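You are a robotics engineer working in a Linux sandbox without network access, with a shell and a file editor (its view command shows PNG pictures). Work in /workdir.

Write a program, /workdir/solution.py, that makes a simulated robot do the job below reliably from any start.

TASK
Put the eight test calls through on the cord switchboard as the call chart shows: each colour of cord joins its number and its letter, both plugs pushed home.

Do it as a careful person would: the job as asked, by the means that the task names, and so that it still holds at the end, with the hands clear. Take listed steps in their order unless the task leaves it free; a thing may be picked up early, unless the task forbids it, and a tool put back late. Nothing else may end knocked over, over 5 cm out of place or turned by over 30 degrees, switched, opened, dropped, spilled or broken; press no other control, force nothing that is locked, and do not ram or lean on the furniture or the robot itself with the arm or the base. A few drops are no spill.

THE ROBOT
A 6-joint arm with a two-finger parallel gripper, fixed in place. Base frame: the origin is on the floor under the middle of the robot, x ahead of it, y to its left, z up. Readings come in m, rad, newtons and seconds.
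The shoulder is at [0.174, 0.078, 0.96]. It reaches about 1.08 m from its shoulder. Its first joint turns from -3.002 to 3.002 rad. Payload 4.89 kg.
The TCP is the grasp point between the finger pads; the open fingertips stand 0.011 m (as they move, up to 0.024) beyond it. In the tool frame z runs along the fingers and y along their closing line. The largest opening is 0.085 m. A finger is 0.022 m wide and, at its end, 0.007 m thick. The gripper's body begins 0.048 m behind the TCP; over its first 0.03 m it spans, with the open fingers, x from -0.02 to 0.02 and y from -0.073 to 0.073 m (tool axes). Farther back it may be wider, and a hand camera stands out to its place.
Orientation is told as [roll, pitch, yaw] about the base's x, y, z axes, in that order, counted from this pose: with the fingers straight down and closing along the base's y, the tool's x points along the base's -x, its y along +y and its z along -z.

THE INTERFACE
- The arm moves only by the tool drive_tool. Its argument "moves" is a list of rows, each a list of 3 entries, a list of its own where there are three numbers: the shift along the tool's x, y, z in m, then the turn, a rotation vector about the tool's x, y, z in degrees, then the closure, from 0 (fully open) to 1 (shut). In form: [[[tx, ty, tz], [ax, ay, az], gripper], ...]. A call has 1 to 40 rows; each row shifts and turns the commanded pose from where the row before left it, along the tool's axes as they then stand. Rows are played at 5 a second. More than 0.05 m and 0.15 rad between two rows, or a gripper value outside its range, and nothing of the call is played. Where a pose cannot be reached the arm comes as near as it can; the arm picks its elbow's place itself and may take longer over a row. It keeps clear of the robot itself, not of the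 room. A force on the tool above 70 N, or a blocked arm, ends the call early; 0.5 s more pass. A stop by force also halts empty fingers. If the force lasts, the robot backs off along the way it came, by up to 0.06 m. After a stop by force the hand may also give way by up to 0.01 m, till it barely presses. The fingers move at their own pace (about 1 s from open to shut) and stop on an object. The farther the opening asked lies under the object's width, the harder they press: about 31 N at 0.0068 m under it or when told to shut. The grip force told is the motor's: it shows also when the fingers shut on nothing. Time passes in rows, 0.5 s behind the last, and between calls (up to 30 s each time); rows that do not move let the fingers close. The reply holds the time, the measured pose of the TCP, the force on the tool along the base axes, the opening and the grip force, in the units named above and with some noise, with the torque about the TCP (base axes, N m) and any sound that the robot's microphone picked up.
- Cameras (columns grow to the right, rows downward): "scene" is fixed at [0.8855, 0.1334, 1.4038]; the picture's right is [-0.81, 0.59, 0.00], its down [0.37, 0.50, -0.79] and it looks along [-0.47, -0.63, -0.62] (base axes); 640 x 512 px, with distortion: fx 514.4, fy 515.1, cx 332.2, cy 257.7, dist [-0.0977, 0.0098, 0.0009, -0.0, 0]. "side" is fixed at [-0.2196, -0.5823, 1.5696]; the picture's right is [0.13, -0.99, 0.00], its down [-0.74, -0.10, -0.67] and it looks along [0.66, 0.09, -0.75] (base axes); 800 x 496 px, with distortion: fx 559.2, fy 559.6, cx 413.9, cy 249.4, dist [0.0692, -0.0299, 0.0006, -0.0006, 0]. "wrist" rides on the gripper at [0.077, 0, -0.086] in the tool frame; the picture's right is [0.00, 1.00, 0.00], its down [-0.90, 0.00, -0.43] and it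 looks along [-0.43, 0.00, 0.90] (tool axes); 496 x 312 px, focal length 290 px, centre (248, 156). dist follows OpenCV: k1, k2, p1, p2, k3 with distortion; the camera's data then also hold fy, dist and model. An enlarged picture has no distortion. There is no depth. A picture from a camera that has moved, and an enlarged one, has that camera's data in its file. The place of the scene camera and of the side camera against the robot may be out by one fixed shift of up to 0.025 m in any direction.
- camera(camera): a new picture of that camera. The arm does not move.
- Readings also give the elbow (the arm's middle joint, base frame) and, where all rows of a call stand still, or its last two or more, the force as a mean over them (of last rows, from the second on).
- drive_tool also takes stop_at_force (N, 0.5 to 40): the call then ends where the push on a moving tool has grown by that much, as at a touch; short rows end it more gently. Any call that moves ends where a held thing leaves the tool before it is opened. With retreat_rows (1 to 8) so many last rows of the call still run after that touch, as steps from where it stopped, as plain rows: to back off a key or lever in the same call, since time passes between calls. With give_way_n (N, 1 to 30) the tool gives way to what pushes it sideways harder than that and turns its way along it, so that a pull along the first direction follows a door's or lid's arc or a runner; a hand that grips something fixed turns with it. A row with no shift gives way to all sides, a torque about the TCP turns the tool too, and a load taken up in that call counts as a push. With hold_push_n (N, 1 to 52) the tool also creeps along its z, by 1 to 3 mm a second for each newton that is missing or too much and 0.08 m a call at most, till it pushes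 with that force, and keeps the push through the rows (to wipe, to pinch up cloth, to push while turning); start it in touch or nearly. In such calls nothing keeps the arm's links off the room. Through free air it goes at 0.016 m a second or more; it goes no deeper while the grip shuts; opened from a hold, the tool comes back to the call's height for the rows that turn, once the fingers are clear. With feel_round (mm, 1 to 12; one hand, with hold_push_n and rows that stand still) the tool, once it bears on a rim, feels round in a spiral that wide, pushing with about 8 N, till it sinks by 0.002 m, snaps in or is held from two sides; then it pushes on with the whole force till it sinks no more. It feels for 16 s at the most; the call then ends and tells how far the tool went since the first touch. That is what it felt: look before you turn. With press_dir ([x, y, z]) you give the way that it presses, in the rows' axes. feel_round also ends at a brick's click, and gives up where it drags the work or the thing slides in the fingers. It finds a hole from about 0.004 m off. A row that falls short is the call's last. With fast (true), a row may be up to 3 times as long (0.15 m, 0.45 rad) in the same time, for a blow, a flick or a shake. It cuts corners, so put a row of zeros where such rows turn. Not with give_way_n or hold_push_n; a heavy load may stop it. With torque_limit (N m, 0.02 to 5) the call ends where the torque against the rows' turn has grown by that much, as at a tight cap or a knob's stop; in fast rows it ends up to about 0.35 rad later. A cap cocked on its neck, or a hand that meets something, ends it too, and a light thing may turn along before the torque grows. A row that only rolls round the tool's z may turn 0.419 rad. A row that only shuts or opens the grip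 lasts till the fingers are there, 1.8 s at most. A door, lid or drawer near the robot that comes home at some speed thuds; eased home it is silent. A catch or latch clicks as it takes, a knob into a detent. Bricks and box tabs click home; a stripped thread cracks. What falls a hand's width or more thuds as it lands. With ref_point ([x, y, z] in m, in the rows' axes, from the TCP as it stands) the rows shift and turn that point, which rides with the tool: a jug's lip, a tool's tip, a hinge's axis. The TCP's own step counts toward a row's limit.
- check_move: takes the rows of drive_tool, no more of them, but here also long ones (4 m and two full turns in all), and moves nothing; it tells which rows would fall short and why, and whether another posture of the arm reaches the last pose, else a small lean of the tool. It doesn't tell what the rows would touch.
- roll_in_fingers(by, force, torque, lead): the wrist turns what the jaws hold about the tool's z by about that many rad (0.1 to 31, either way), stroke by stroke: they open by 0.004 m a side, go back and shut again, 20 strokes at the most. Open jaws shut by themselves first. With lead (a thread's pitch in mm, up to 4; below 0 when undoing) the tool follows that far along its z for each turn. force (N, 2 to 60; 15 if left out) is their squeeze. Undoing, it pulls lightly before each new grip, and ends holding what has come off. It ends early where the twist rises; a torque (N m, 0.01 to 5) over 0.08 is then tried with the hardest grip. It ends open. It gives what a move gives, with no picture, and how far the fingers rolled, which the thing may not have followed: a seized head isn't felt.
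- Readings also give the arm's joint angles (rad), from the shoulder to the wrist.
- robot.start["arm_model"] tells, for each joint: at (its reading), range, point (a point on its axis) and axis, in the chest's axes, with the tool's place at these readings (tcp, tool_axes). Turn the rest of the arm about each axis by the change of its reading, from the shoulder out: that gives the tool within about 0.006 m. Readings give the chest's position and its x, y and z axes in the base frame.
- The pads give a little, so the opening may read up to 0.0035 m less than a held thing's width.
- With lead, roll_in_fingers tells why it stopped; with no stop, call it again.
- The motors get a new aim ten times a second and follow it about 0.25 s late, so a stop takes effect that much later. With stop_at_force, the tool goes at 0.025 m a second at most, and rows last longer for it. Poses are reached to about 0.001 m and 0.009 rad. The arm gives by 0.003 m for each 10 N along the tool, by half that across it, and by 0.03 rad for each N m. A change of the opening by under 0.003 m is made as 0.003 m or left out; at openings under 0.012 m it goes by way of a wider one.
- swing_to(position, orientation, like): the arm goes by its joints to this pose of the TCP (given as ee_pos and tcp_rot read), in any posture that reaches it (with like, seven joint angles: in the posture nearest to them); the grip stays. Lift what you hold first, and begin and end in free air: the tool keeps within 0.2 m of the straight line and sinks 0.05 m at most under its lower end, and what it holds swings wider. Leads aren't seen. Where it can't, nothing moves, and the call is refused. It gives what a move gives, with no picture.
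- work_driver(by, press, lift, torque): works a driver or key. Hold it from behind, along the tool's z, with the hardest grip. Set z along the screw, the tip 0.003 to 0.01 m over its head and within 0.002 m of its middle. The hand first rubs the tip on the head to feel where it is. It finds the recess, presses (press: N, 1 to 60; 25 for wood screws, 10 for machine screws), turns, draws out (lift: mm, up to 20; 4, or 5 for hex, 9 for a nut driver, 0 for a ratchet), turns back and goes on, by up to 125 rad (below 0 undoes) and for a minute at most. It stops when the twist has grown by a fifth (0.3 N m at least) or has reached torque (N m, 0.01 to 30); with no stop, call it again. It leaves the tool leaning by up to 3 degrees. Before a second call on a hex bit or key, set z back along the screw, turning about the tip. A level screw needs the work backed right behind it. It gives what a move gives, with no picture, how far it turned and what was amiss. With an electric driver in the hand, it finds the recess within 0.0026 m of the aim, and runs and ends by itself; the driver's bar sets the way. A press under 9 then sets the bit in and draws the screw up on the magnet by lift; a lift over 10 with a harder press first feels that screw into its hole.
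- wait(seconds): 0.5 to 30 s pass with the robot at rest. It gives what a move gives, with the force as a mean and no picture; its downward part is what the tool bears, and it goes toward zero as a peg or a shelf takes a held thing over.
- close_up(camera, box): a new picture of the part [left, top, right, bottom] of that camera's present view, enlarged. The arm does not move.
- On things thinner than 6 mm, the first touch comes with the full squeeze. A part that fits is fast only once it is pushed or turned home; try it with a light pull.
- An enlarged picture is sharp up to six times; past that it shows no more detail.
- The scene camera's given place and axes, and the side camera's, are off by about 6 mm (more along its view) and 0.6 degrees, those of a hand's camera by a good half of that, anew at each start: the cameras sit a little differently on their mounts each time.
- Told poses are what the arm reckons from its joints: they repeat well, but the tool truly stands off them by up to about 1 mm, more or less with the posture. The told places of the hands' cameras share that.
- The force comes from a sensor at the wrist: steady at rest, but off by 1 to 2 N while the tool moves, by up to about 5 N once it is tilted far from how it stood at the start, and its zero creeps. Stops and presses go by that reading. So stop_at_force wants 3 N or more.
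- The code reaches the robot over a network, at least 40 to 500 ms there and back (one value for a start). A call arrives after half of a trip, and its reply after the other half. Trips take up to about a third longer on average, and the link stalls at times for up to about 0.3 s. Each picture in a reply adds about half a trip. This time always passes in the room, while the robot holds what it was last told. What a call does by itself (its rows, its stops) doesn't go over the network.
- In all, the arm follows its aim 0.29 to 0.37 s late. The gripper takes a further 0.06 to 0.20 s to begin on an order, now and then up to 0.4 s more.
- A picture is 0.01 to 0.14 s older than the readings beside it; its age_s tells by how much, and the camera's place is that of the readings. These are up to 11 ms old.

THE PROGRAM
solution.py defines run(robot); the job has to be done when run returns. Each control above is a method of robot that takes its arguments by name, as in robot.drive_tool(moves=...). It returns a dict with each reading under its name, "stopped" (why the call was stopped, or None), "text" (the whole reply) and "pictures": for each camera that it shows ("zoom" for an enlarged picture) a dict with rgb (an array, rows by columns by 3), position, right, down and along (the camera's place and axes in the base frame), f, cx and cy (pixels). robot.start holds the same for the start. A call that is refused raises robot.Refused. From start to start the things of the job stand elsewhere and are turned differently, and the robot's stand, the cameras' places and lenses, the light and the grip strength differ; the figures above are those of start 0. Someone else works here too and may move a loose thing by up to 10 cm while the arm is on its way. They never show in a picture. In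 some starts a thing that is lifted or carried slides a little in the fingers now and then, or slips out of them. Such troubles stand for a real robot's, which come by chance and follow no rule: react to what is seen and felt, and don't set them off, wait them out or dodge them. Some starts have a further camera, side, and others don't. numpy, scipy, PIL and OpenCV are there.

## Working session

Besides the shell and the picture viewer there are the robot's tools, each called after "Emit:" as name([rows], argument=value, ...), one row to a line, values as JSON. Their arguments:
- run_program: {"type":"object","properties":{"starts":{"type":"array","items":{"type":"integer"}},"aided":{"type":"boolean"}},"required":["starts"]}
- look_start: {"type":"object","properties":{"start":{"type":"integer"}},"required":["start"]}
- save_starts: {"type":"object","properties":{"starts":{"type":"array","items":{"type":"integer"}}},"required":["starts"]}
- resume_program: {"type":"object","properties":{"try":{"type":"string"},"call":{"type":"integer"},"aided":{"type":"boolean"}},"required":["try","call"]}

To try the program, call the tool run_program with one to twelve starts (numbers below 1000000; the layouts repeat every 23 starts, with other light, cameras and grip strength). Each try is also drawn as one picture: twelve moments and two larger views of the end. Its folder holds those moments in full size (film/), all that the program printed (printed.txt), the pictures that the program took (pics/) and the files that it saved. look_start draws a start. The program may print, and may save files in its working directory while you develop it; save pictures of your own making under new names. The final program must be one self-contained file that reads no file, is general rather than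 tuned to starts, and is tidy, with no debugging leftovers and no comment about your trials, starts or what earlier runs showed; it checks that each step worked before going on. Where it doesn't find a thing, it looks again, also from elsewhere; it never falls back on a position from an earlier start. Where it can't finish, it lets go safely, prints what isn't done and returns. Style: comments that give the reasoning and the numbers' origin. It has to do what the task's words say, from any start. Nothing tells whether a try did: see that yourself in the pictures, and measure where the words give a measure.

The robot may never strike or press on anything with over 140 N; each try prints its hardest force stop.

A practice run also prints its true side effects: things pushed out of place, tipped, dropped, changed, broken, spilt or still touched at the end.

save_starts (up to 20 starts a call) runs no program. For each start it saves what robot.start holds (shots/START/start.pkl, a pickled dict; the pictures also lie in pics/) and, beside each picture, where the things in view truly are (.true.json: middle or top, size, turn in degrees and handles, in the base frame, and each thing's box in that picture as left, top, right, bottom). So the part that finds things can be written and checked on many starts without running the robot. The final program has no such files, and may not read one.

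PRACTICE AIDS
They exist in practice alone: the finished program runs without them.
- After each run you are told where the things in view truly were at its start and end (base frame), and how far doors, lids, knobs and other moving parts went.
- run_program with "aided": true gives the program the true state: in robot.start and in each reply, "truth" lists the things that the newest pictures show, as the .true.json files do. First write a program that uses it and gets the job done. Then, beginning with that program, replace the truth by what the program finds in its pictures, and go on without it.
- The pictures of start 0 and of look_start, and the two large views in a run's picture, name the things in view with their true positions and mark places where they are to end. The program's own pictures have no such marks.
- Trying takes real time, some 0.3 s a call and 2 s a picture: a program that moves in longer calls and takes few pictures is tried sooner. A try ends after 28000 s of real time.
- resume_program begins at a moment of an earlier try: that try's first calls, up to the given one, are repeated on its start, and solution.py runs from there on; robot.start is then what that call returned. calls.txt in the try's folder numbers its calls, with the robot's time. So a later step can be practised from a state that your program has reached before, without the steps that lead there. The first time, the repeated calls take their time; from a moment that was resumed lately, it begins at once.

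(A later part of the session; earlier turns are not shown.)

Emit:
run_program(starts=[112,113,114,115,116,117,118,119,120,121,122])

```text
start 112: the program ran to its end; ended at 1940 s after 717 calls; force stops 0; side effects: none; picture: runs/037_start112/film.png
truly, at the start (base frame, m): red patch cord middle [0.133, -0.773, 0.743]; red patch plug middle [0.21, -0.676, 0.747], turned -49.0 degrees; red patch plug middle [0.239, -0.709, 0.747], turned 132.0 degrees; blue patch cord middle [0.761, -0.284, 0.743]; blue patch plug middle [0.652, -0.344, 0.747], turned 130.0 degrees; blue patch plug middle [0.68, -0.378, 0.747], turned 130.0 degrees; yellow patch cord middle [0.26, -0.905, 0.743]; yellow patch plug middle [0.334, -0.805, 0.747], turned 134.0 degrees; yellow patch plug middle [0.364, -0.837, 0.747], turned -47.0 degrees; green patch cord middle [0.642, -0.131, 0.743]; green patch plug middle [0.545, -0.208, 0.747], turned -42.0 degrees; green patch plug middle [0.577, -0.237, 0.747], turned 138.0 degrees; white patch cord middle [0.878, -0.526, 0.743]; white patch plug middle [0.754, -0.534, 0.747], turned -77.0 degrees; white patch plug middle [0.764, -0.577, 0.747], turned 104.0 degrees; orange patch cord middle [0.307, -0.781, 0.743]
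truly, at the end (base frame, m): red patch cord middle [0.528, -0.499, 0.869]; red patch plug middle [0.473, -0.448, 0.807], turned 44.0 degrees; red patch plug middle [0.579, -0.442, 0.807], turned -47.0 degrees; blue patch cord middle [0.6, -0.434, 0.832]; blue patch plug middle [0.551, -0.47, 0.807], turned 141.0 degrees; blue patch plug middle [0.53, -0.392, 0.807], turned -135.0 degrees; yellow patch cord middle [0.472, -0.565, 0.847]; yellow patch plug middle [0.522, -0.498, 0.807], turned -51.0 degrees; yellow patch plug middle [0.388, -0.532, 0.807], turned -100.0 degrees; green patch cord middle [0.542, -0.495, 0.827]; green patch plug middle [0.494, -0.526, 0.807], turned 102.0 degrees; green patch plug middle [0.502, -0.42, 0.807], turned 131.0 degrees; white patch cord middle [0.408, -0.62, 0.852]; white patch plug middle [0.465, -0.554, 0.807], turned 134.0 degrees; white patch plug middle [0.331, -0.588, 0.807], turned -112.0 degrees; orange patch cord middle [0.489, -0.544, 0.828]
All eight calls are put through.

start 113: the program ran to its end; ended at 2412 s after 895 calls; force stops 0; side effects: none; picture: runs/037_start113/film.png
truly, at the start (base frame, m): red patch cord middle [0.158, -0.844, 0.743]; red patch plug middle [0.218, -0.736, 0.747], turned -40.0 degrees; red patch plug middle [0.252, -0.764, 0.747], turned 141.0 degrees; blue patch cord middle [0.738, -0.365, 0.743]; blue patch plug middle [0.636, -0.436, 0.747], turned 135.0 degrees; blue patch plug middle [0.667, -0.467, 0.747], turned 135.0 degrees; yellow patch cord middle [0.245, -0.942, 0.743]; yellow patch plug middle [0.333, -0.855, 0.747], turned 125.0 degrees; yellow patch plug middle [0.358, -0.891, 0.747], turned -56.0 degrees; green patch cord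 middle [0.602, -0.224, 0.743]; green patch plug middle [0.516, -0.313, 0.747], turned -34.0 degrees; green patch plug middle [0.552, -0.337, 0.747], turned 146.0 degrees; white patch cord middle [0.819, -0.443, 0.743]; white patch plug middle [0.706, -0.494, 0.747], turned -56.0 degrees; white patch plug middle [0.731, -0.53, 0.747], turned 125.0 degrees; orange patch cord middle [0.42, -0.897, 0.743]
truly, at the end (base frame, m): red patch cord middle [0.52, -0.567, 0.872]; red patch plug middle [0.563, -0.511, 0.807], turned -49.0 degrees; red patch plug middle [0.457, -0.513, 0.807], turned -103.0 degrees; blue patch cord middle [0.578, -0.517, 0.821]; blue patch plug middle [0.517, -0.459, 0.807], turned 80.0 degrees; blue patch plug middle [0.534, -0.538, 0.807], turned 133.0 degrees; yellow patch cord middle [0.451, -0.632, 0.863]; yellow patch plug middle [0.504, -0.565, 0.807], turned -52.0 degrees; yellow patch plug middle [0.368, -0.593, 0.807], turned -84.0 degrees; green patch cord middle [0.524, -0.562, 0.827]; green patch plug middle [0.474, -0.592, 0.807], turned 103.0 degrees; green patch plug middle [0.487, -0.486, 0.807], turned 126.0 degrees; white patch cord middle [0.403, -0.681, 0.826]; white patch plug middle [0.444, -0.618, 0.807], turned 131.0 degrees; white patch plug middle [0.308, -0.646, 0.807], turned -172.0 degrees; orange patch cord middle [0.445, -0.612, 0.83]
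Looking again: no loose orange plug in sight.
All eight calls are put through.

start 114: the program ran to its end; ended at 3229 s after 1452 calls; force stops 0; side effects: none; picture: runs/037_start114/film.png
truly, at the start (base frame, m): red patch cord middle [0.262, -0.742, 0.743]; red patch plug middle [0.322, -0.634, 0.747], turned -40.0 degrees; red patch plug middle [0.356, -0.662, 0.747], turned 141.0 degrees; blue patch cord middle [0.867, -0.236, 0.744]; blue patch plug middle [0.766, -0.305, 0.748], turned 148.0 degrees; blue patch plug middle [0.795, -0.338, 0.747], turned 135.0 degrees; yellow patch cord middle [0.402, -0.888, 0.743]; yellow patch plug middle [0.459, -0.778, 0.747], turned 143.0 degrees; yellow patch plug middle [0.494, -0.805, 0.747], turned -38.0 degrees; green patch cord middle [0.695, -0.139, 0.743]; green patch plug middle [0.597, -0.216, 0.747], turned -42.0 degrees; green patch plug middle [0.63, -0.245, 0.747], turned 138.0 degrees; white patch cord middle [0.916, -0.338, 0.743]; white patch plug middle [0.848, -0.441, 0.747], turned -24.0 degrees; white patch plug middle [0.888, -0.459, 0.747], turned 157.0 degrees; orange patch cord middle [0.299, -0.804, 0.743]
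truly, at the end (base frame, m): red patch cord middle [0.641, -0.477, 0.876]; red patch plug middle [0.582, -0.427, 0.807], turned 45.0 degrees; red patch plug middle [0.688, -0.419, 0.807], turned -47.0 degrees; blue patch cord middle [0.709, -0.416, 0.83]; blue patch plug middle [0.66, -0.447, 0.807], turned 138.0 degrees; blue patch plug middle [0.638, -0.37, 0.807], turned -105.0 degrees; yellow patch cord middle [0.584, -0.543, 0.857]; yellow patch plug middle [0.632, -0.476, 0.807], turned -51.0 degrees; yellow patch plug middle [0.498, -0.512, 0.807], turned -98.0 degrees; green patch cord middle [0.651, -0.473, 0.826]; green patch plug middle [0.604, -0.504, 0.807], turned 106.0 degrees; green patch plug middle [0.61, -0.398, 0.807], turned 131.0 degrees; white patch cord middle [0.53, -0.591, 0.828]; white patch plug middle [0.442, -0.569, 0.807], turned 139.0 degrees; white patch plug middle [0.576, -0.533, 0.807], turned -157.0 degrees; orange patch cord middle [0.61, -0.512, 0.853]
Looking again: no loose black plug in sight.
Looking again: no loose black plug in sight.
Looking again: no loose purple plug in sight.
Looking again: no loose purple plug in sight.
Looking again: no loose purple plug in sight.
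Looking again: no loose purple plug in sight.
Looking again: no loose purple plug in sight.
Looking again: no loose purple plug in sight.
Looking again: no loose purple plug in sight.
Looking again: no loose purple plug in sight.
Looking again: no loose purple plug in sight.
Looking again: no loose purple plug in sight.
Looking again: no loose purple plug in sight.
Looking again: no loose purple plug in sight.
Looking again: no loose purple plug in sight.
Looking again: no loose purple plug in sight.
Looking again: no loose purple plug in sight.
Looking again: no loose purple plug in sight.
Looking again: no loose purple plug in sight.
Looking again: no loose purple plug in sight.
Looking again: no loose purple plug in sight.
Looking again: no loose purple plug in sight.
Looking again: no loose purple plug in sight.
Not done: purple 7-E.

start 115: the program ran to its end; ended at 2017 s after 801 calls; force stops 1, the hardest at 70 N; side effects: none; picture: runs/037_start115/film.png
truly, at the start (base frame, m): red patch cord middle [0.185, -0.786, 0.743]; red patch plug middle [0.265, -0.692, 0.747], turned -51.0 degrees; red patch plug middle [0.293, -0.726, 0.747], turned 130.0 degrees; blue patch cord middle [0.791, -0.313, 0.743]; blue patch plug middle [0.687, -0.381, 0.747], turned 133.0 degrees; blue patch plug middle [0.717, -0.413, 0.747], turned 134.0 degrees; yellow patch cord middle [0.311, -0.925, 0.743]; yellow patch plug middle [0.372, -0.816, 0.747], turned 141.0 degrees; yellow patch plug middle [0.406, -0.844, 0.747], turned -39.0 degrees; green patch cord middle [0.669, -0.201, 0.743]; green patch plug middle [0.568, -0.272, 0.747], turned -45.0 degrees; green patch plug middle [0.599, -0.303, 0.747], turned 135.0 degrees; white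 patch cord middle [0.845, -0.373, 0.743]; white patch plug middle [0.773, -0.474, 0.747], turned -26.0 degrees; white patch plug middle [0.813, -0.493, 0.747], turned 155.0 degrees; orange patch cord middle [0.259, -0.847, 0.743]
truly, at the end (base frame, m): red patch cord middle [0.59, -0.586, 0.85]; red patch plug middle [0.543, -0.517, 0.807], turned 29.0 degrees; red patch plug middle [0.647, -0.539, 0.807], turned -62.0 degrees; blue patch cord middle [0.652, -0.54, 0.826]; blue patch plug middle [0.612, -0.559, 0.807], turned -22.0 degrees; blue patch plug middle [0.613, -0.478, 0.807], turned 117.0 degrees; yellow patch cord middle [0.511, -0.629, 0.855]; yellow patch plug middle [0.577, -0.578, 0.807], turned -66.0 degrees; yellow patch plug middle [0.438, -0.575, 0.807], turned -151.0 degrees; green patch cord middle [0.604, -0.581, 0.854]; green patch plug middle [0.542, -0.598, 0.807], turned 67.0 degrees; green patch plug middle [0.578, -0.498, 0.807], turned 119.0 degrees; white patch cord middle [0.472, -0.6, 0.835]; white patch plug middle [0.507, -0.617, 0.807], turned -26.0 degrees; white patch plug middle [0.368, -0.614, 0.807], turned 123.0 degrees; orange patch cord middle [0.533, -0.613, 0.825]
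All eight calls are put through.

start 116: the program ran to its end; ended at 1767 s after 750 calls; force stops 0; side effects: none; picture: runs/037_start116/film.png
truly, at the start (base frame, m): red patch cord middle [0.234, -0.806, 0.743]; red patch plug middle [0.316, -0.713, 0.747], turned -52.0 degrees; red patch plug middle [0.343, -0.747, 0.747], turned 129.0 degrees; blue patch cord middle [0.855, -0.327, 0.743]; blue patch plug middle [0.748, -0.389, 0.747], turned 131.0 degrees; blue patch plug middle [0.776, -0.423, 0.747], turned 131.0 degrees; yellow patch cord middle [0.387, -0.902, 0.743]; yellow patch plug middle [0.458, -0.8, 0.747], turned 135.0 degrees; yellow patch plug middle [0.489, -0.832, 0.747], turned -45.0 degrees; green patch cord middle [0.745, -0.176, 0.743]; green patch plug middle [0.64, -0.243, 0.747], turned -48.0 degrees; green patch plug middle [0.67, -0.275, 0.747], turned 133.0 degrees; white patch cord middle [0.95, -0.453, 0.743]; white patch plug middle [0.832, -0.491, 0.747], turned -62.0 degrees; white patch plug middle [0.853, -0.53, 0.747], turned 118.0 degrees; orange patch cord middle [0.3, -0.858, 0.743]
truly, at the end (base frame, m): red patch cord middle [0.604, -0.524, 0.874]; red patch plug middle [0.544, -0.473, 0.807], turned 45.0 degrees; red patch plug middle [0.65, -0.465, 0.807], turned -45.0 degrees; blue patch cord middle [0.669, -0.456, 0.832]; blue patch plug middle [0.622, -0.494, 0.807], turned 141.0 degrees; blue patch plug middle [0.6, -0.416, 0.807], turned -134.0 degrees; yellow patch cord middle [0.546, -0.59, 0.862]; yellow patch plug middle [0.594, -0.522, 0.807], turned -48.0 degrees; yellow patch plug middle [0.46, -0.559, 0.807], turned -101.0 degrees; green patch cord middle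 [0.624, -0.522, 0.825]; green patch plug middle [0.572, -0.445, 0.807], turned 79.0 degrees; green patch plug middle [0.566, -0.551, 0.807], turned 137.0 degrees; white patch cord middle [0.484, -0.646, 0.845]; white patch plug middle [0.538, -0.58, 0.807], turned 133.0 degrees; white patch plug middle [0.404, -0.617, 0.807], turned -99.0 degrees; orange patch cord middle [0.574, -0.571, 0.834]
All eight calls are put through.

start 117: the program ran to its end; ended at 1925 s after 716 calls; force stops 0; side effects: none; picture: runs/037_start117/film.png
truly, at the start (base frame, m): red patch cord middle [0.174, -0.737, 0.743]; red patch plug middle [0.25, -0.64, 0.747], turned -49.0 degrees; red patch plug middle [0.279, -0.673, 0.747], turned 132.0 degrees; blue patch cord middle [0.786, -0.254, 0.744]; blue patch plug middle [0.69, -0.327, 0.747], turned -43.0 degrees; blue patch plug middle [0.719, -0.362, 0.747], turned -40.0 degrees; yellow patch cord middle [0.283, -0.846, 0.744]; yellow patch plug middle [0.372, -0.763, 0.747], turned 127.0 degrees; yellow patch plug middle [0.4, -0.797, 0.747], turned 123.0 degrees; green patch cord middle [0.567, -0.163, 0.742]; green patch plug middle [0.496, -0.265, 0.747], turned 156.0 degrees; green patch plug middle [0.536, -0.283, 0.747], turned 156.0 degrees; white patch cord middle [0.85, -0.312, 0.743]; white patch plug middle [0.744, -0.376, 0.747], turned -50.0 degrees; white patch plug middle [0.772, -0.409, 0.747], turned 131.0 degrees; orange patch cord middle [0.253, -0.796, 0.744]
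truly, at the end (base frame, m): red patch cord middle [0.611, -0.496, 0.83]; red patch plug middle [0.549, -0.451, 0.807], turned 81.0 degrees; red patch plug middle [0.655, -0.455, 0.807], turned -54.0 degrees; blue patch cord middle [0.672, -0.461, 0.829]; blue patch plug middle [0.611, -0.401, 0.807], turned 73.0 degrees; blue patch plug middle [0.624, -0.48, 0.807], turned 131.0 degrees; yellow patch cord middle [0.542, -0.578, 0.849]; yellow patch plug middle [0.456, -0.527, 0.807], turned 4.0 degrees; yellow patch plug middle [0.594, -0.505, 0.807], turned -142.0 degrees; green patch cord middle [0.617, -0.498, 0.831]; green patch plug middle [0.58, -0.426, 0.807], turned 52.0 degrees; green patch plug middle [0.563, -0.531, 0.807], turned 115.0 degrees; white patch cord middle [0.477, -0.612, 0.835]; white patch plug middle [0.532, -0.556, 0.807], turned -1.0 degrees; white patch plug middle [0.395, -0.578, 0.807], turned 132.0 degrees; orange patch cord middle [0.564, -0.542, 0.852]
All eight calls are put through.

start 118: the program ran to its end; ended at 1770 s after 734 calls; force stops 0; side effects: none; picture: runs/037_start118/film.png
truly, at the start (base frame, m): red patch cord middle [0.126, -0.798, 0.743]; red patch plug middle [0.197, -0.697, 0.747], turned -46.0 degrees; red patch plug middle [0.228, -0.728, 0.747], turned 135.0 degrees; blue patch cord middle [0.696, -0.312, 0.744]; blue patch plug middle [0.6, -0.386, 0.747], turned 136.0 degrees; blue patch plug middle [0.628, -0.417, 0.747], turned 141.0 degrees; yellow patch cord middle [0.231, -0.931, 0.743]; yellow patch plug middle [0.31, -0.835, 0.747], turned 131.0 degrees; yellow patch plug middle [0.338, -0.869, 0.747], turned -50.0 degrees; green patch cord middle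 [0.516, -0.311, 0.743]; green patch plug middle [0.411, -0.38, 0.747], turned -48.0 degrees; green patch plug middle [0.443, -0.409, 0.747], turned -48.0 degrees; white patch cord middle [0.755, -0.323, 0.743]; white patch plug middle [0.688, -0.427, 0.747], turned 155.0 degrees; white patch plug middle [0.728, -0.444, 0.747], turned 158.0 degrees; orange patch cord middle [0.163, -0.848, 0.743]
truly, at the end (base frame, m): red patch cord middle [0.523, -0.561, 0.878]; red patch plug middle [0.466, -0.509, 0.807], turned 42.0 degrees; red patch plug middle [0.572, -0.505, 0.807], turned -47.0 degrees; blue patch cord middle [0.583, -0.501, 0.821]; blue patch plug middle [0.524, -0.454, 0.807], turned 81.0 degrees; blue patch plug middle [0.543, -0.532, 0.807], turned 133.0 degrees; yellow patch cord middle [0.462, -0.623, 0.863]; yellow patch plug middle [0.513, -0.56, 0.807], turned -51.0 degrees; yellow patch plug middle [0.378, -0.591, 0.807], turned -136.0 degrees; green patch cord middle [0.499, -0.583, 0.844]; green patch plug middle [0.495, -0.481, 0.807], turned 132.0 degrees; green patch plug middle [0.484, -0.587, 0.807], turned -82.0 degrees; white patch cord middle [0.406, -0.683, 0.841]; white patch plug middle [0.32, -0.645, 0.807], turned 47.0 degrees; white patch plug middle [0.455, -0.614, 0.807], turned 130.0 degrees; orange patch cord middle [0.474, -0.607, 0.833]
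All eight calls are put through.

start 119: the program ran to its end; ended at 3251 s after 1423 calls; force stops 0; side effects: none; picture: runs/037_start119/film.png
truly, at the start (base frame, m): red patch cord middle [0.175, -0.71, 0.744]; red patch plug middle [0.217, -0.593, 0.747], turned -29.0 degrees; red patch plug middle [0.254, -0.615, 0.747], turned -35.0 degrees; blue patch cord middle [0.751, -0.227, 0.743]; blue patch plug middle [0.647, -0.293, 0.747], turned 133.0 degrees; blue patch plug middle [0.677, -0.325, 0.747], turned 133.0 degrees; yellow patch cord middle [0.343, -0.692, 0.743]; yellow patch plug middle [0.43, -0.601, 0.747], turned 110.0 degrees; yellow patch plug middle [0.445, -0.642, 0.747], turned -70.0 degrees; green patch cord middle [0.627, -0.077, 0.745]; green patch plug middle [0.528, -0.151, 0.747], turned 136.0 degrees; green patch plug middle [0.546, -0.167, 0.747], turned 130.0 degrees; white patch cord middle [0.813, -0.261, 0.743]; white patch plug middle [0.714, -0.335, 0.747], turned -44.0 degrees; white patch plug middle [0.745, -0.365, 0.747], turned 137.0 degrees; orange patch cord middle [0.21, -0.717, 0.745]
truly, at the end (base frame, m): red patch cord middle [0.529, -0.353, 0.843]; red patch plug middle [0.547, -0.364, 0.807], turned 109.0 degrees; red patch plug middle [0.441, -0.357, 0.807], turned -34.0 degrees; blue patch cord middle [0.566, -0.356, 0.828]; blue patch plug middle [0.515, -0.388, 0.807], turned 135.0 degrees; blue patch plug middle [0.504, -0.308, 0.807], turned -125.0 degrees; yellow patch cord middle [0.434, -0.475, 0.841]; yellow patch plug middle [0.346, -0.43, 0.807], turned -68.0 degrees; yellow patch plug middle [0.483, -0.413, 0.807], turned -60.0 degrees; green patch cord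 middle [0.519, -0.399, 0.853]; green patch plug middle [0.452, -0.437, 0.807], turned -47.0 degrees; green patch plug middle [0.472, -0.333, 0.807], turned -176.0 degrees; white patch cord middle [0.377, -0.516, 0.855]; white patch plug middle [0.282, -0.479, 0.807], turned 76.0 degrees; white patch plug middle [0.42, -0.462, 0.807], turned 121.0 degrees; orange patch cord middle [0.418, -0.551, 0.82]
Looking again: the fingers did not close on the plug alone.
Looking again: no loose orange plug in sight.
Looking again: no loose orange plug in sight.
Looking again: no loose orange plug in sight.
Looking again: no loose orange plug in sight.
Looking again: no loose orange plug in sight.
Looking again: the plug left the fingers or its cord was caught.
Looking again: no loose orange plug in sight.
Looking again: the plug left the fingers or its cord was caught.
Looking again: no loose orange plug in sight.
Looking again: no loose orange plug in sight.
Looking again: no loose orange plug in sight.
Looking again: no loose orange plug in sight.
Looking again: no loose orange plug in sight.
Looking again: no loose orange plug in sight.
Looking again: no loose orange plug in sight.
Looking again: no loose orange plug in sight.
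Looking again: no loose orange plug in sight.
Looking again: no loose orange plug in sight.
Looking again: no loose orange plug in sight.
Looking again: no loose orange plug in sight.
Looking again: no loose orange plug in sight.
Looking again: no loose orange plug in sight.
Looking again: the plug left the fingers or its cord was caught.
Not done: orange 6-D.

start 120: the program ran to its end; ended at 2003 s after 728 calls; force stops 0; side effects: none; picture: runs/037_start120/film.png
truly, at the start (base frame, m): red patch cord middle [0.194, -0.784, 0.743]; red patch plug middle [0.265, -0.684, 0.747], turned -46.0 degrees; red patch plug middle [0.296, -0.715, 0.747], turned 134.0 degrees; blue patch cord middle [0.76, -0.457, 0.746]; blue patch plug middle [0.647, -0.504, 0.747], turned 121.0 degrees; blue patch plug middle [0.67, -0.542, 0.747], turned -59.0 degrees; yellow patch cord middle [0.268, -0.918, 0.743]; yellow patch plug middle [0.358, -0.834, 0.747], turned 123.0 degrees; yellow patch plug middle [0.382, -0.87, 0.747], turned -57.0 degrees; green patch cord middle [0.671, -0.184, 0.743]; green patch plug middle [0.572, -0.259, 0.747], turned -43.0 degrees; green patch plug middle [0.604, -0.288, 0.747], turned 137.0 degrees; white patch cord middle [0.838, -0.371, 0.743]; white patch plug middle [0.739, -0.446, 0.747], turned -42.0 degrees; white patch plug middle [0.772, -0.476, 0.747], turned 138.0 degrees; orange patch cord middle [0.344, -0.807, 0.743]
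truly, at the end (base frame, m): red patch cord middle [0.546, -0.516, 0.844]; red patch plug middle [0.474, -0.471, 0.807], turned 42.0 degrees; red patch plug middle [0.58, -0.463, 0.807], turned -46.0 degrees; blue patch cord middle [0.591, -0.463, 0.833]; blue patch plug middle [0.552, -0.491, 0.807], turned 82.0 degrees; blue patch plug middle [0.53, -0.414, 0.807], turned 137.0 degrees; yellow patch cord middle [0.479, -0.588, 0.85]; yellow patch plug middle [0.524, -0.52, 0.807], turned -51.0 degrees; yellow patch plug middle [0.391, -0.557, 0.807], turned -114.0 degrees; green patch cord middle [0.554, -0.518, 0.826]; green patch plug middle [0.502, -0.443, 0.807], turned 81.0 degrees; green patch plug middle [0.497, -0.549, 0.807], turned 138.0 degrees; white patch cord middle [0.42, -0.647, 0.858]; white patch plug middle [0.335, -0.615, 0.807], turned 81.0 degrees; white patch plug middle [0.469, -0.578, 0.807], turned 136.0 degrees; orange patch cord middle [0.501, -0.564, 0.833]
All eight calls are put through.

start 121: the program ran to its end; ended at 1750 s after 712 calls; force stops 0; side effects: none; picture: runs/037_start121/film.png
truly, at the start (base frame, m): red patch cord middle [0.13, -0.77, 0.743]; red patch plug middle [0.206, -0.672, 0.747], turned -48.0 degrees; red patch plug middle [0.235, -0.705, 0.747], turned 133.0 degrees; blue patch cord middle [0.708, -0.32, 0.743]; blue patch plug middle [0.61, -0.396, 0.747], turned 139.0 degrees; blue patch plug middle [0.643, -0.425, 0.747], turned 139.0 degrees; yellow patch cord middle [0.256, -0.915, 0.745]; yellow patch plug middle [0.364, -0.852, 0.747], turned 114.0 degrees; yellow patch plug middle [0.377, -0.894, 0.748], turned 146.0 degrees; green patch cord middle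 [0.605, -0.206, 0.743]; green patch plug middle [0.501, -0.274, 0.747], turned -47.0 degrees; green patch plug middle [0.531, -0.306, 0.747], turned 134.0 degrees; white patch cord middle [0.769, -0.348, 0.743]; white patch plug middle [0.691, -0.444, 0.747], turned -29.0 degrees; white patch plug middle [0.729, -0.465, 0.747], turned 151.0 degrees; orange patch cord middle [0.286, -0.898, 0.743]
truly, at the end (base frame, m): red patch cord middle [0.486, -0.516, 0.876]; red patch plug middle [0.425, -0.468, 0.807], turned 46.0 degrees; red patch plug middle [0.53, -0.456, 0.807], turned -42.0 degrees; blue patch cord middle [0.545, -0.46, 0.823]; blue patch plug middle [0.479, -0.409, 0.807], turned 85.0 degrees; blue patch plug middle [0.503, -0.485, 0.807], turned 140.0 degrees; yellow patch cord middle [0.429, -0.581, 0.836]; yellow patch plug middle [0.476, -0.515, 0.807], turned -49.0 degrees; yellow patch plug middle [0.344, -0.557, 0.807], turned -134.0 degrees; green patch cord middle [0.508, -0.508, 0.828]; green patch plug middle [0.452, -0.438, 0.807], turned 82.0 degrees; green patch plug middle [0.449, -0.544, 0.807], turned 140.0 degrees; white patch cord middle [0.376, -0.644, 0.864]; white patch plug middle [0.29, -0.616, 0.807], turned 84.0 degrees; white patch plug middle [0.422, -0.574, 0.807], turned 135.0 degrees; orange patch cord middle [0.458, -0.559, 0.859]
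All eight calls are put through.

start 122: the program ran to its end; ended at 2284 s after 959 calls; force stops 0; side effects: none; picture: runs/037_start122/film.png
truly, at the start (base frame, m): red patch cord middle [0.251, -0.83, 0.743]; red patch plug middle [0.304, -0.719, 0.747], turned -36.0 degrees; red patch plug middle [0.34, -0.745, 0.747], turned 144.0 degrees; blue patch cord middle [0.805, -0.361, 0.743]; blue patch plug middle [0.703, -0.431, 0.747], turned 135.0 degrees; blue patch plug middle [0.734, -0.462, 0.747], turned 135.0 degrees; yellow patch cord middle [0.423, -0.888, 0.743]; yellow patch plug middle [0.484, -0.78, 0.747], turned 141.0 degrees; yellow patch plug middle [0.518, -0.808, 0.747], turned -40.0 degrees; green patch cord middle [0.723, -0.257, 0.744]; green patch plug middle [0.605, -0.301, 0.747], turned 117.0 degrees; green patch plug middle [0.626, -0.331, 0.747], turned 124.0 degrees; white patch cord middle [0.801, -0.467, 0.743]; white patch plug middle [0.709, -0.551, 0.747], turned -38.0 degrees; white patch plug middle [0.744, -0.578, 0.747], turned 143.0 degrees; orange patch cord middle [0.298, -0.913, 0.743]
truly, at the end (base frame, m): red patch cord middle [0.591, -0.545, 0.83]; red patch plug middle [0.622, -0.49, 0.807], turned -49.0 degrees; red patch plug middle [0.516, -0.499, 0.807], turned -95.0 degrees; blue patch cord middle [0.633, -0.487, 0.818]; blue patch plug middle [0.572, -0.442, 0.807], turned 47.0 degrees; blue patch plug middle [0.594, -0.519, 0.807], turned 139.0 degrees; yellow patch cord middle [0.533, -0.606, 0.867]; yellow patch plug middle [0.433, -0.586, 0.807], turned -7.0 degrees; yellow patch plug middle [0.567, -0.548, 0.807], turned -44.0 degrees; green patch cord middle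 [0.601, -0.549, 0.844]; green patch plug middle [0.544, -0.471, 0.807], turned 82.0 degrees; green patch plug middle [0.539, -0.577, 0.807], turned 135.0 degrees; white patch cord middle [0.462, -0.669, 0.832]; white patch plug middle [0.511, -0.606, 0.807], turned -11.0 degrees; white patch plug middle [0.378, -0.644, 0.807], turned 138.0 degrees; orange patch cord middle [0.55, -0.588, 0.845]
Looking again: the fingers did not close on the plug alone.
Looking again: the fingers did not close on the plug alone.
Looking again: the fingers did not close on the plug alone.
Looking again: the fingers did not close on the plug alone.
Looking again: no way to take hold of a yellow plug.
All eight calls are put through.
```

View /workdir/runs/037_start114/film.png

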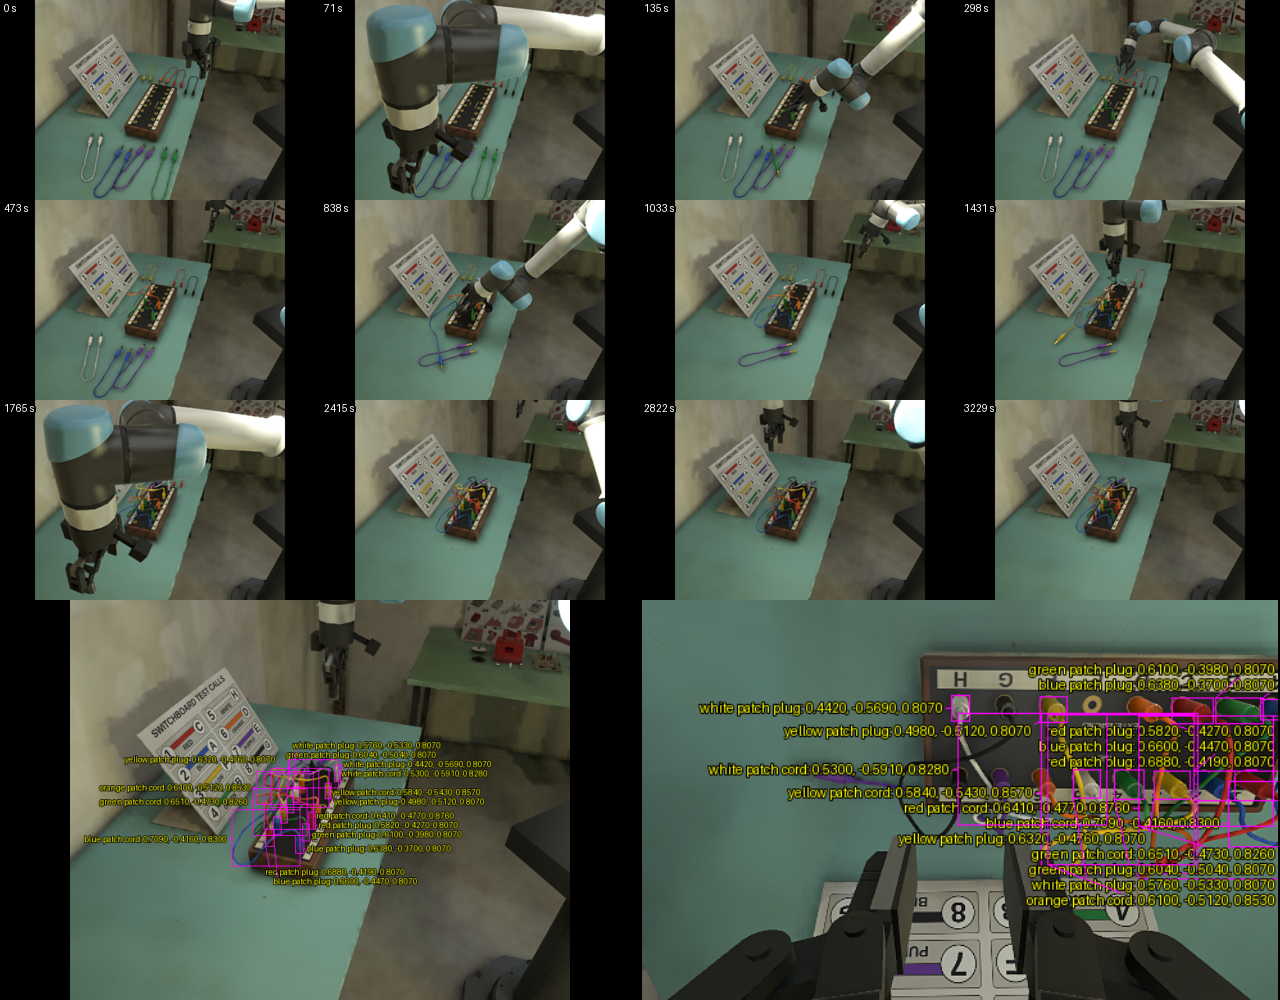

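View /workdir/runs/037_start119/film.png

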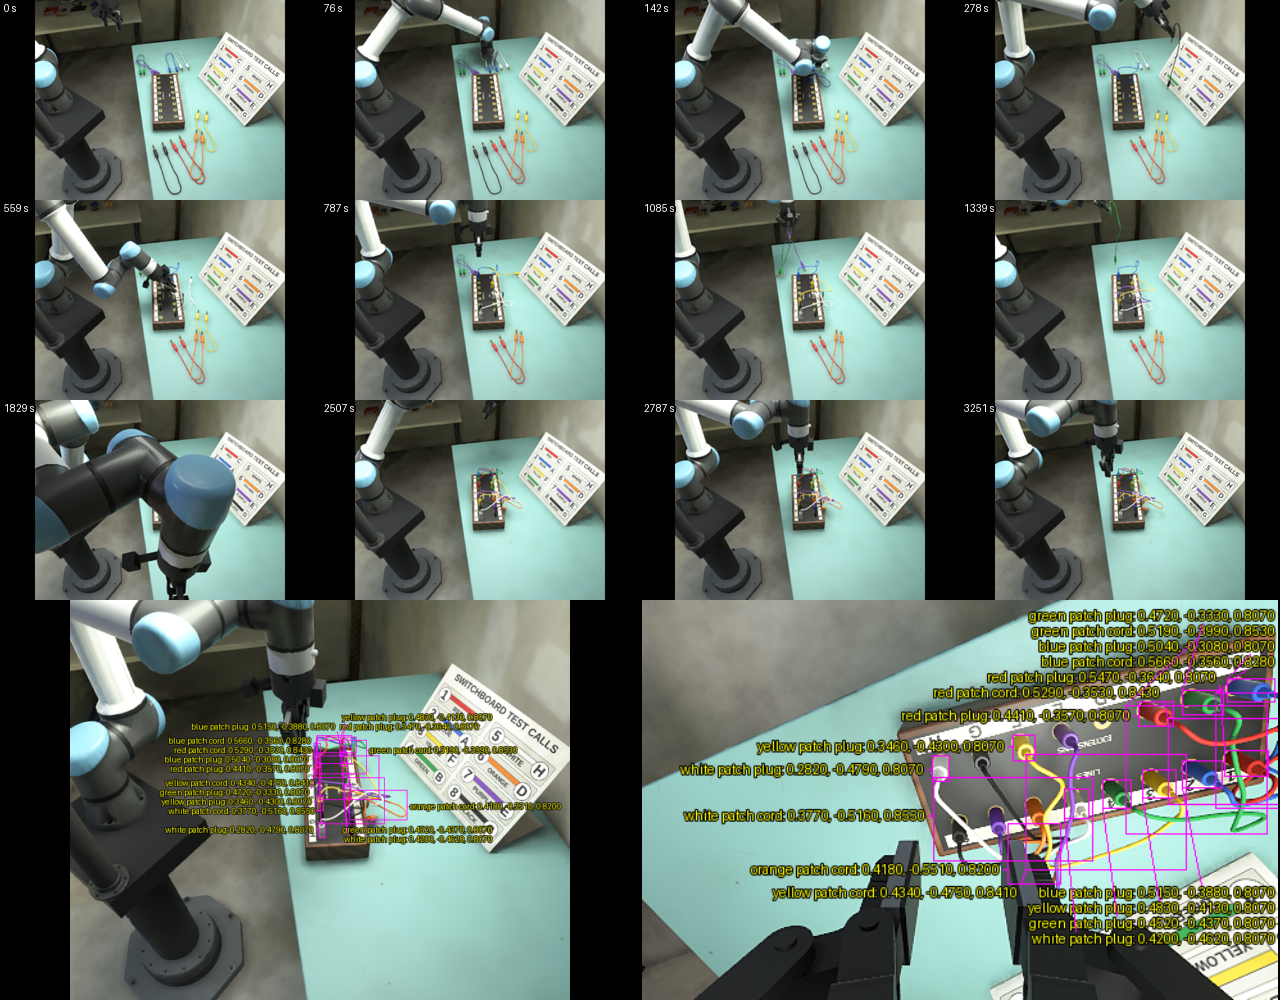

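```bash
cd /workdir/dev && cat >> devutil.py <<'EOF'
def picmap(run):
    fs=[f[:-4] for f in sorted(glob.glob(f'/workdir/runs/{run}/pics/*.png'),key=lambda f:int(f.split('/')[-1].split('_')[0])) if '/000_' not in f]
    import os
    if os.path.exists(f'/workdir/runs/{run}/piclist.txt'): cs=[int(l.split()[1]) for l in open(f'/workdir/runs/{run}/piclist.txt')]
    else: cs=[int(l.split()[0]) for l in open(f'/workdir/runs/{run}/calls.txt') if l.split()[3] in('camera','close_up')]
    assert 0<=len(fs)-len(cs)<=3,(len(fs),len(cs))
    return dict(zip(cs,fs[len(fs)-len(cs):]))
EOF
cat src/[a-y]_*.py > lib.py; cat pm.py; cat resume.py; cat > seq.py <<'EOF'
import sys
L=[l.split() for l in open(f'/workdir/runs/{sys.argv[1]}/calls.txt')]; a,b=int(sys.argv[2]),int(sys.argv[3]); s=''
for l in L[a-1:b]:
    s+= '\n%s t%.0f C'%(l[0],float(l[1])) if l[3]=='camera' else {'drive_tool':'.','wait':'w','close_up':'z%s'%l[0][-3:]}[l[3]]
print(s)
EOF
python3 seq.py 037_start114 560 960; python3 seq.py 037_start119 640 1060
```

```text
from devutil import *
import sys
# pm.py cols width run:call,call ...
ims=[]
for a in sys.argv[3:]:
    run,cs=a.split(':'); m=picmap(run)
    for c in cs.split(','):
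        k=max(x for x in m if x<=int(c)); im=cv2.imread(m[k]+'.png')[:,:,::-1]; w=int(sys.argv[2])
        im=cv2.resize(im,(w,int(im.shape[0]*w/im.shape[1])),interpolation=cv2.INTER_AREA)
        cv2.putText(im,run.split('start')[1]+':%d'%k,(3,14),0,0.5,(255,255,0),1); ims.append(im)
save('m0.png',ims,int(sys.argv[1]))

def resumed(robot,RUN,CALL):
    S=pickle.load(open(f'/workdir/runs/{RUN}/states.pkl','rb')); st=pickle.loads(S[max(k for k in S if k<=CALL)])
    r=Counting(robot); now=robot.start; r.start=pickle.load(open(f'/workdir/runs/{RUN}/start.pkl','rb')); CALLS[0]=CALL
    j=Job(r); j.room=Room(j.arm.kinematics,Board(*st['board'])); j.room.chart=Chart(*st['chart']); j.room.outline=st['outline']; j.room.seated=st['seated']; j.calls=st['calls']
    j.loose=[Plug(*p) for p in st['loose']]; j.arm.mount=st['mount']
    j.arm.take(now); j.arm.aim=(j.arm.position,j.arm.axes); j.arm.opening=now['width'] if now['gripper_force']<5 else 0
    pickle.dump(r.start,open('start.pkl','wb'))
    return j
z560.z562.z564.z566..w.z571..........
582 t1314 C.z584.z586..w.z591.......w.z601...w.z607.....w.......
621 t1433 C.z623.z625..w.z630.....z636...w.z642...w.z648.....w.......
662 t1528 C.z664.z666.z668.z670.z672..w.z677.......w.z687...w.z693.....w.......
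707 t1652 C.z709.z711.z713.z715.z717.z719.z721.z723.z725.z727.z729..
732 t1697 C.z734.z736.z738.z740.z742.z744.z746.z748.z750..
753 t1738 C.z755.z757.z759.z761.z763.z765.z767.z769.z771..
774 t1782 C.z776.z778.z780.z782.z784.z786.z788.z790.z792..
795 t1825 C.z797.z799.z801.z803.z805.z807.z809.z811.z813.z815.z817..w.z822.......w.z832...w.z838.....w.......
852 t1975 C.z854.z856..w.z861.....z867...w.z873.....w.......
887 t2057 C.z889.z891.z893.z895.z897.z899.z901.z903.z905.z907.z909.z911.z913.z915.z917.z919.z921.z923..
926 t2129 C.z928.z930.z932.z934.z936.z938.z940.z942.z944..
947 t2167 C.z949.z951.z953.z955.z957.z959.
.w.z643.....w......w......w.......
671 t1694 C.z673.z675.z677.z679.z681.z683.z685.z687.z689.z691.z693..
696 t1744 C.z698.z700.z702.z704.z706.z708.z710.z712.z714.z716.z718..
721 t1792 C.z723.z725.z727.z729.z731.z733.z735.z737.z739..
742 t1837 C.z744.z746.z748.z750.z752.z754.z756.z758.z760.z762.z764..
767 t1885 C.z769.z771.z773.z775.z777.z779.z781.z783.z785.z787.z789..w.z794......w.z803...w.z809.....w.......
823 t2038 C.z825.z827..w.z832.....z838...w.z844.....w......w......w.......
872 t2147 C.z874.z876.z878.z880.z882.z884.z886.z888.z890.z892.z894.z896.z898.z900.z902..
905 t2210 C.z907.z909..w.z914..........
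925 t2265 C.z927.z929.z931.z933.z935.z937.z939.z941.z943.z945.z947..
950 t2311 C.......z958...w.z964.....w........
979 t2369 C.z981.z983.z985.z987.z989.z991.z993.z995.z997.z999.z001.z003.z005.z007.z009.z011.z013.z015.z017.z019..
1022 t2452 C.z024.z026.z028.z030.z032.z034.z036.z038.z040..
1043 t2492 C.z045.z047.z049.z051.z053.z055.z057.z059.
```

```bash
cd /workdir/dev && python3 pm.py 4 480 037_start114:709,711,729,815,889,891,926,932,944,1100,1200,1400 && cp m0.png m1.png && python3 pm.py 4 480 037_start119:671,673,675,683,693,872,907,909,914,925,979,1019
```

```text
(no output)
```

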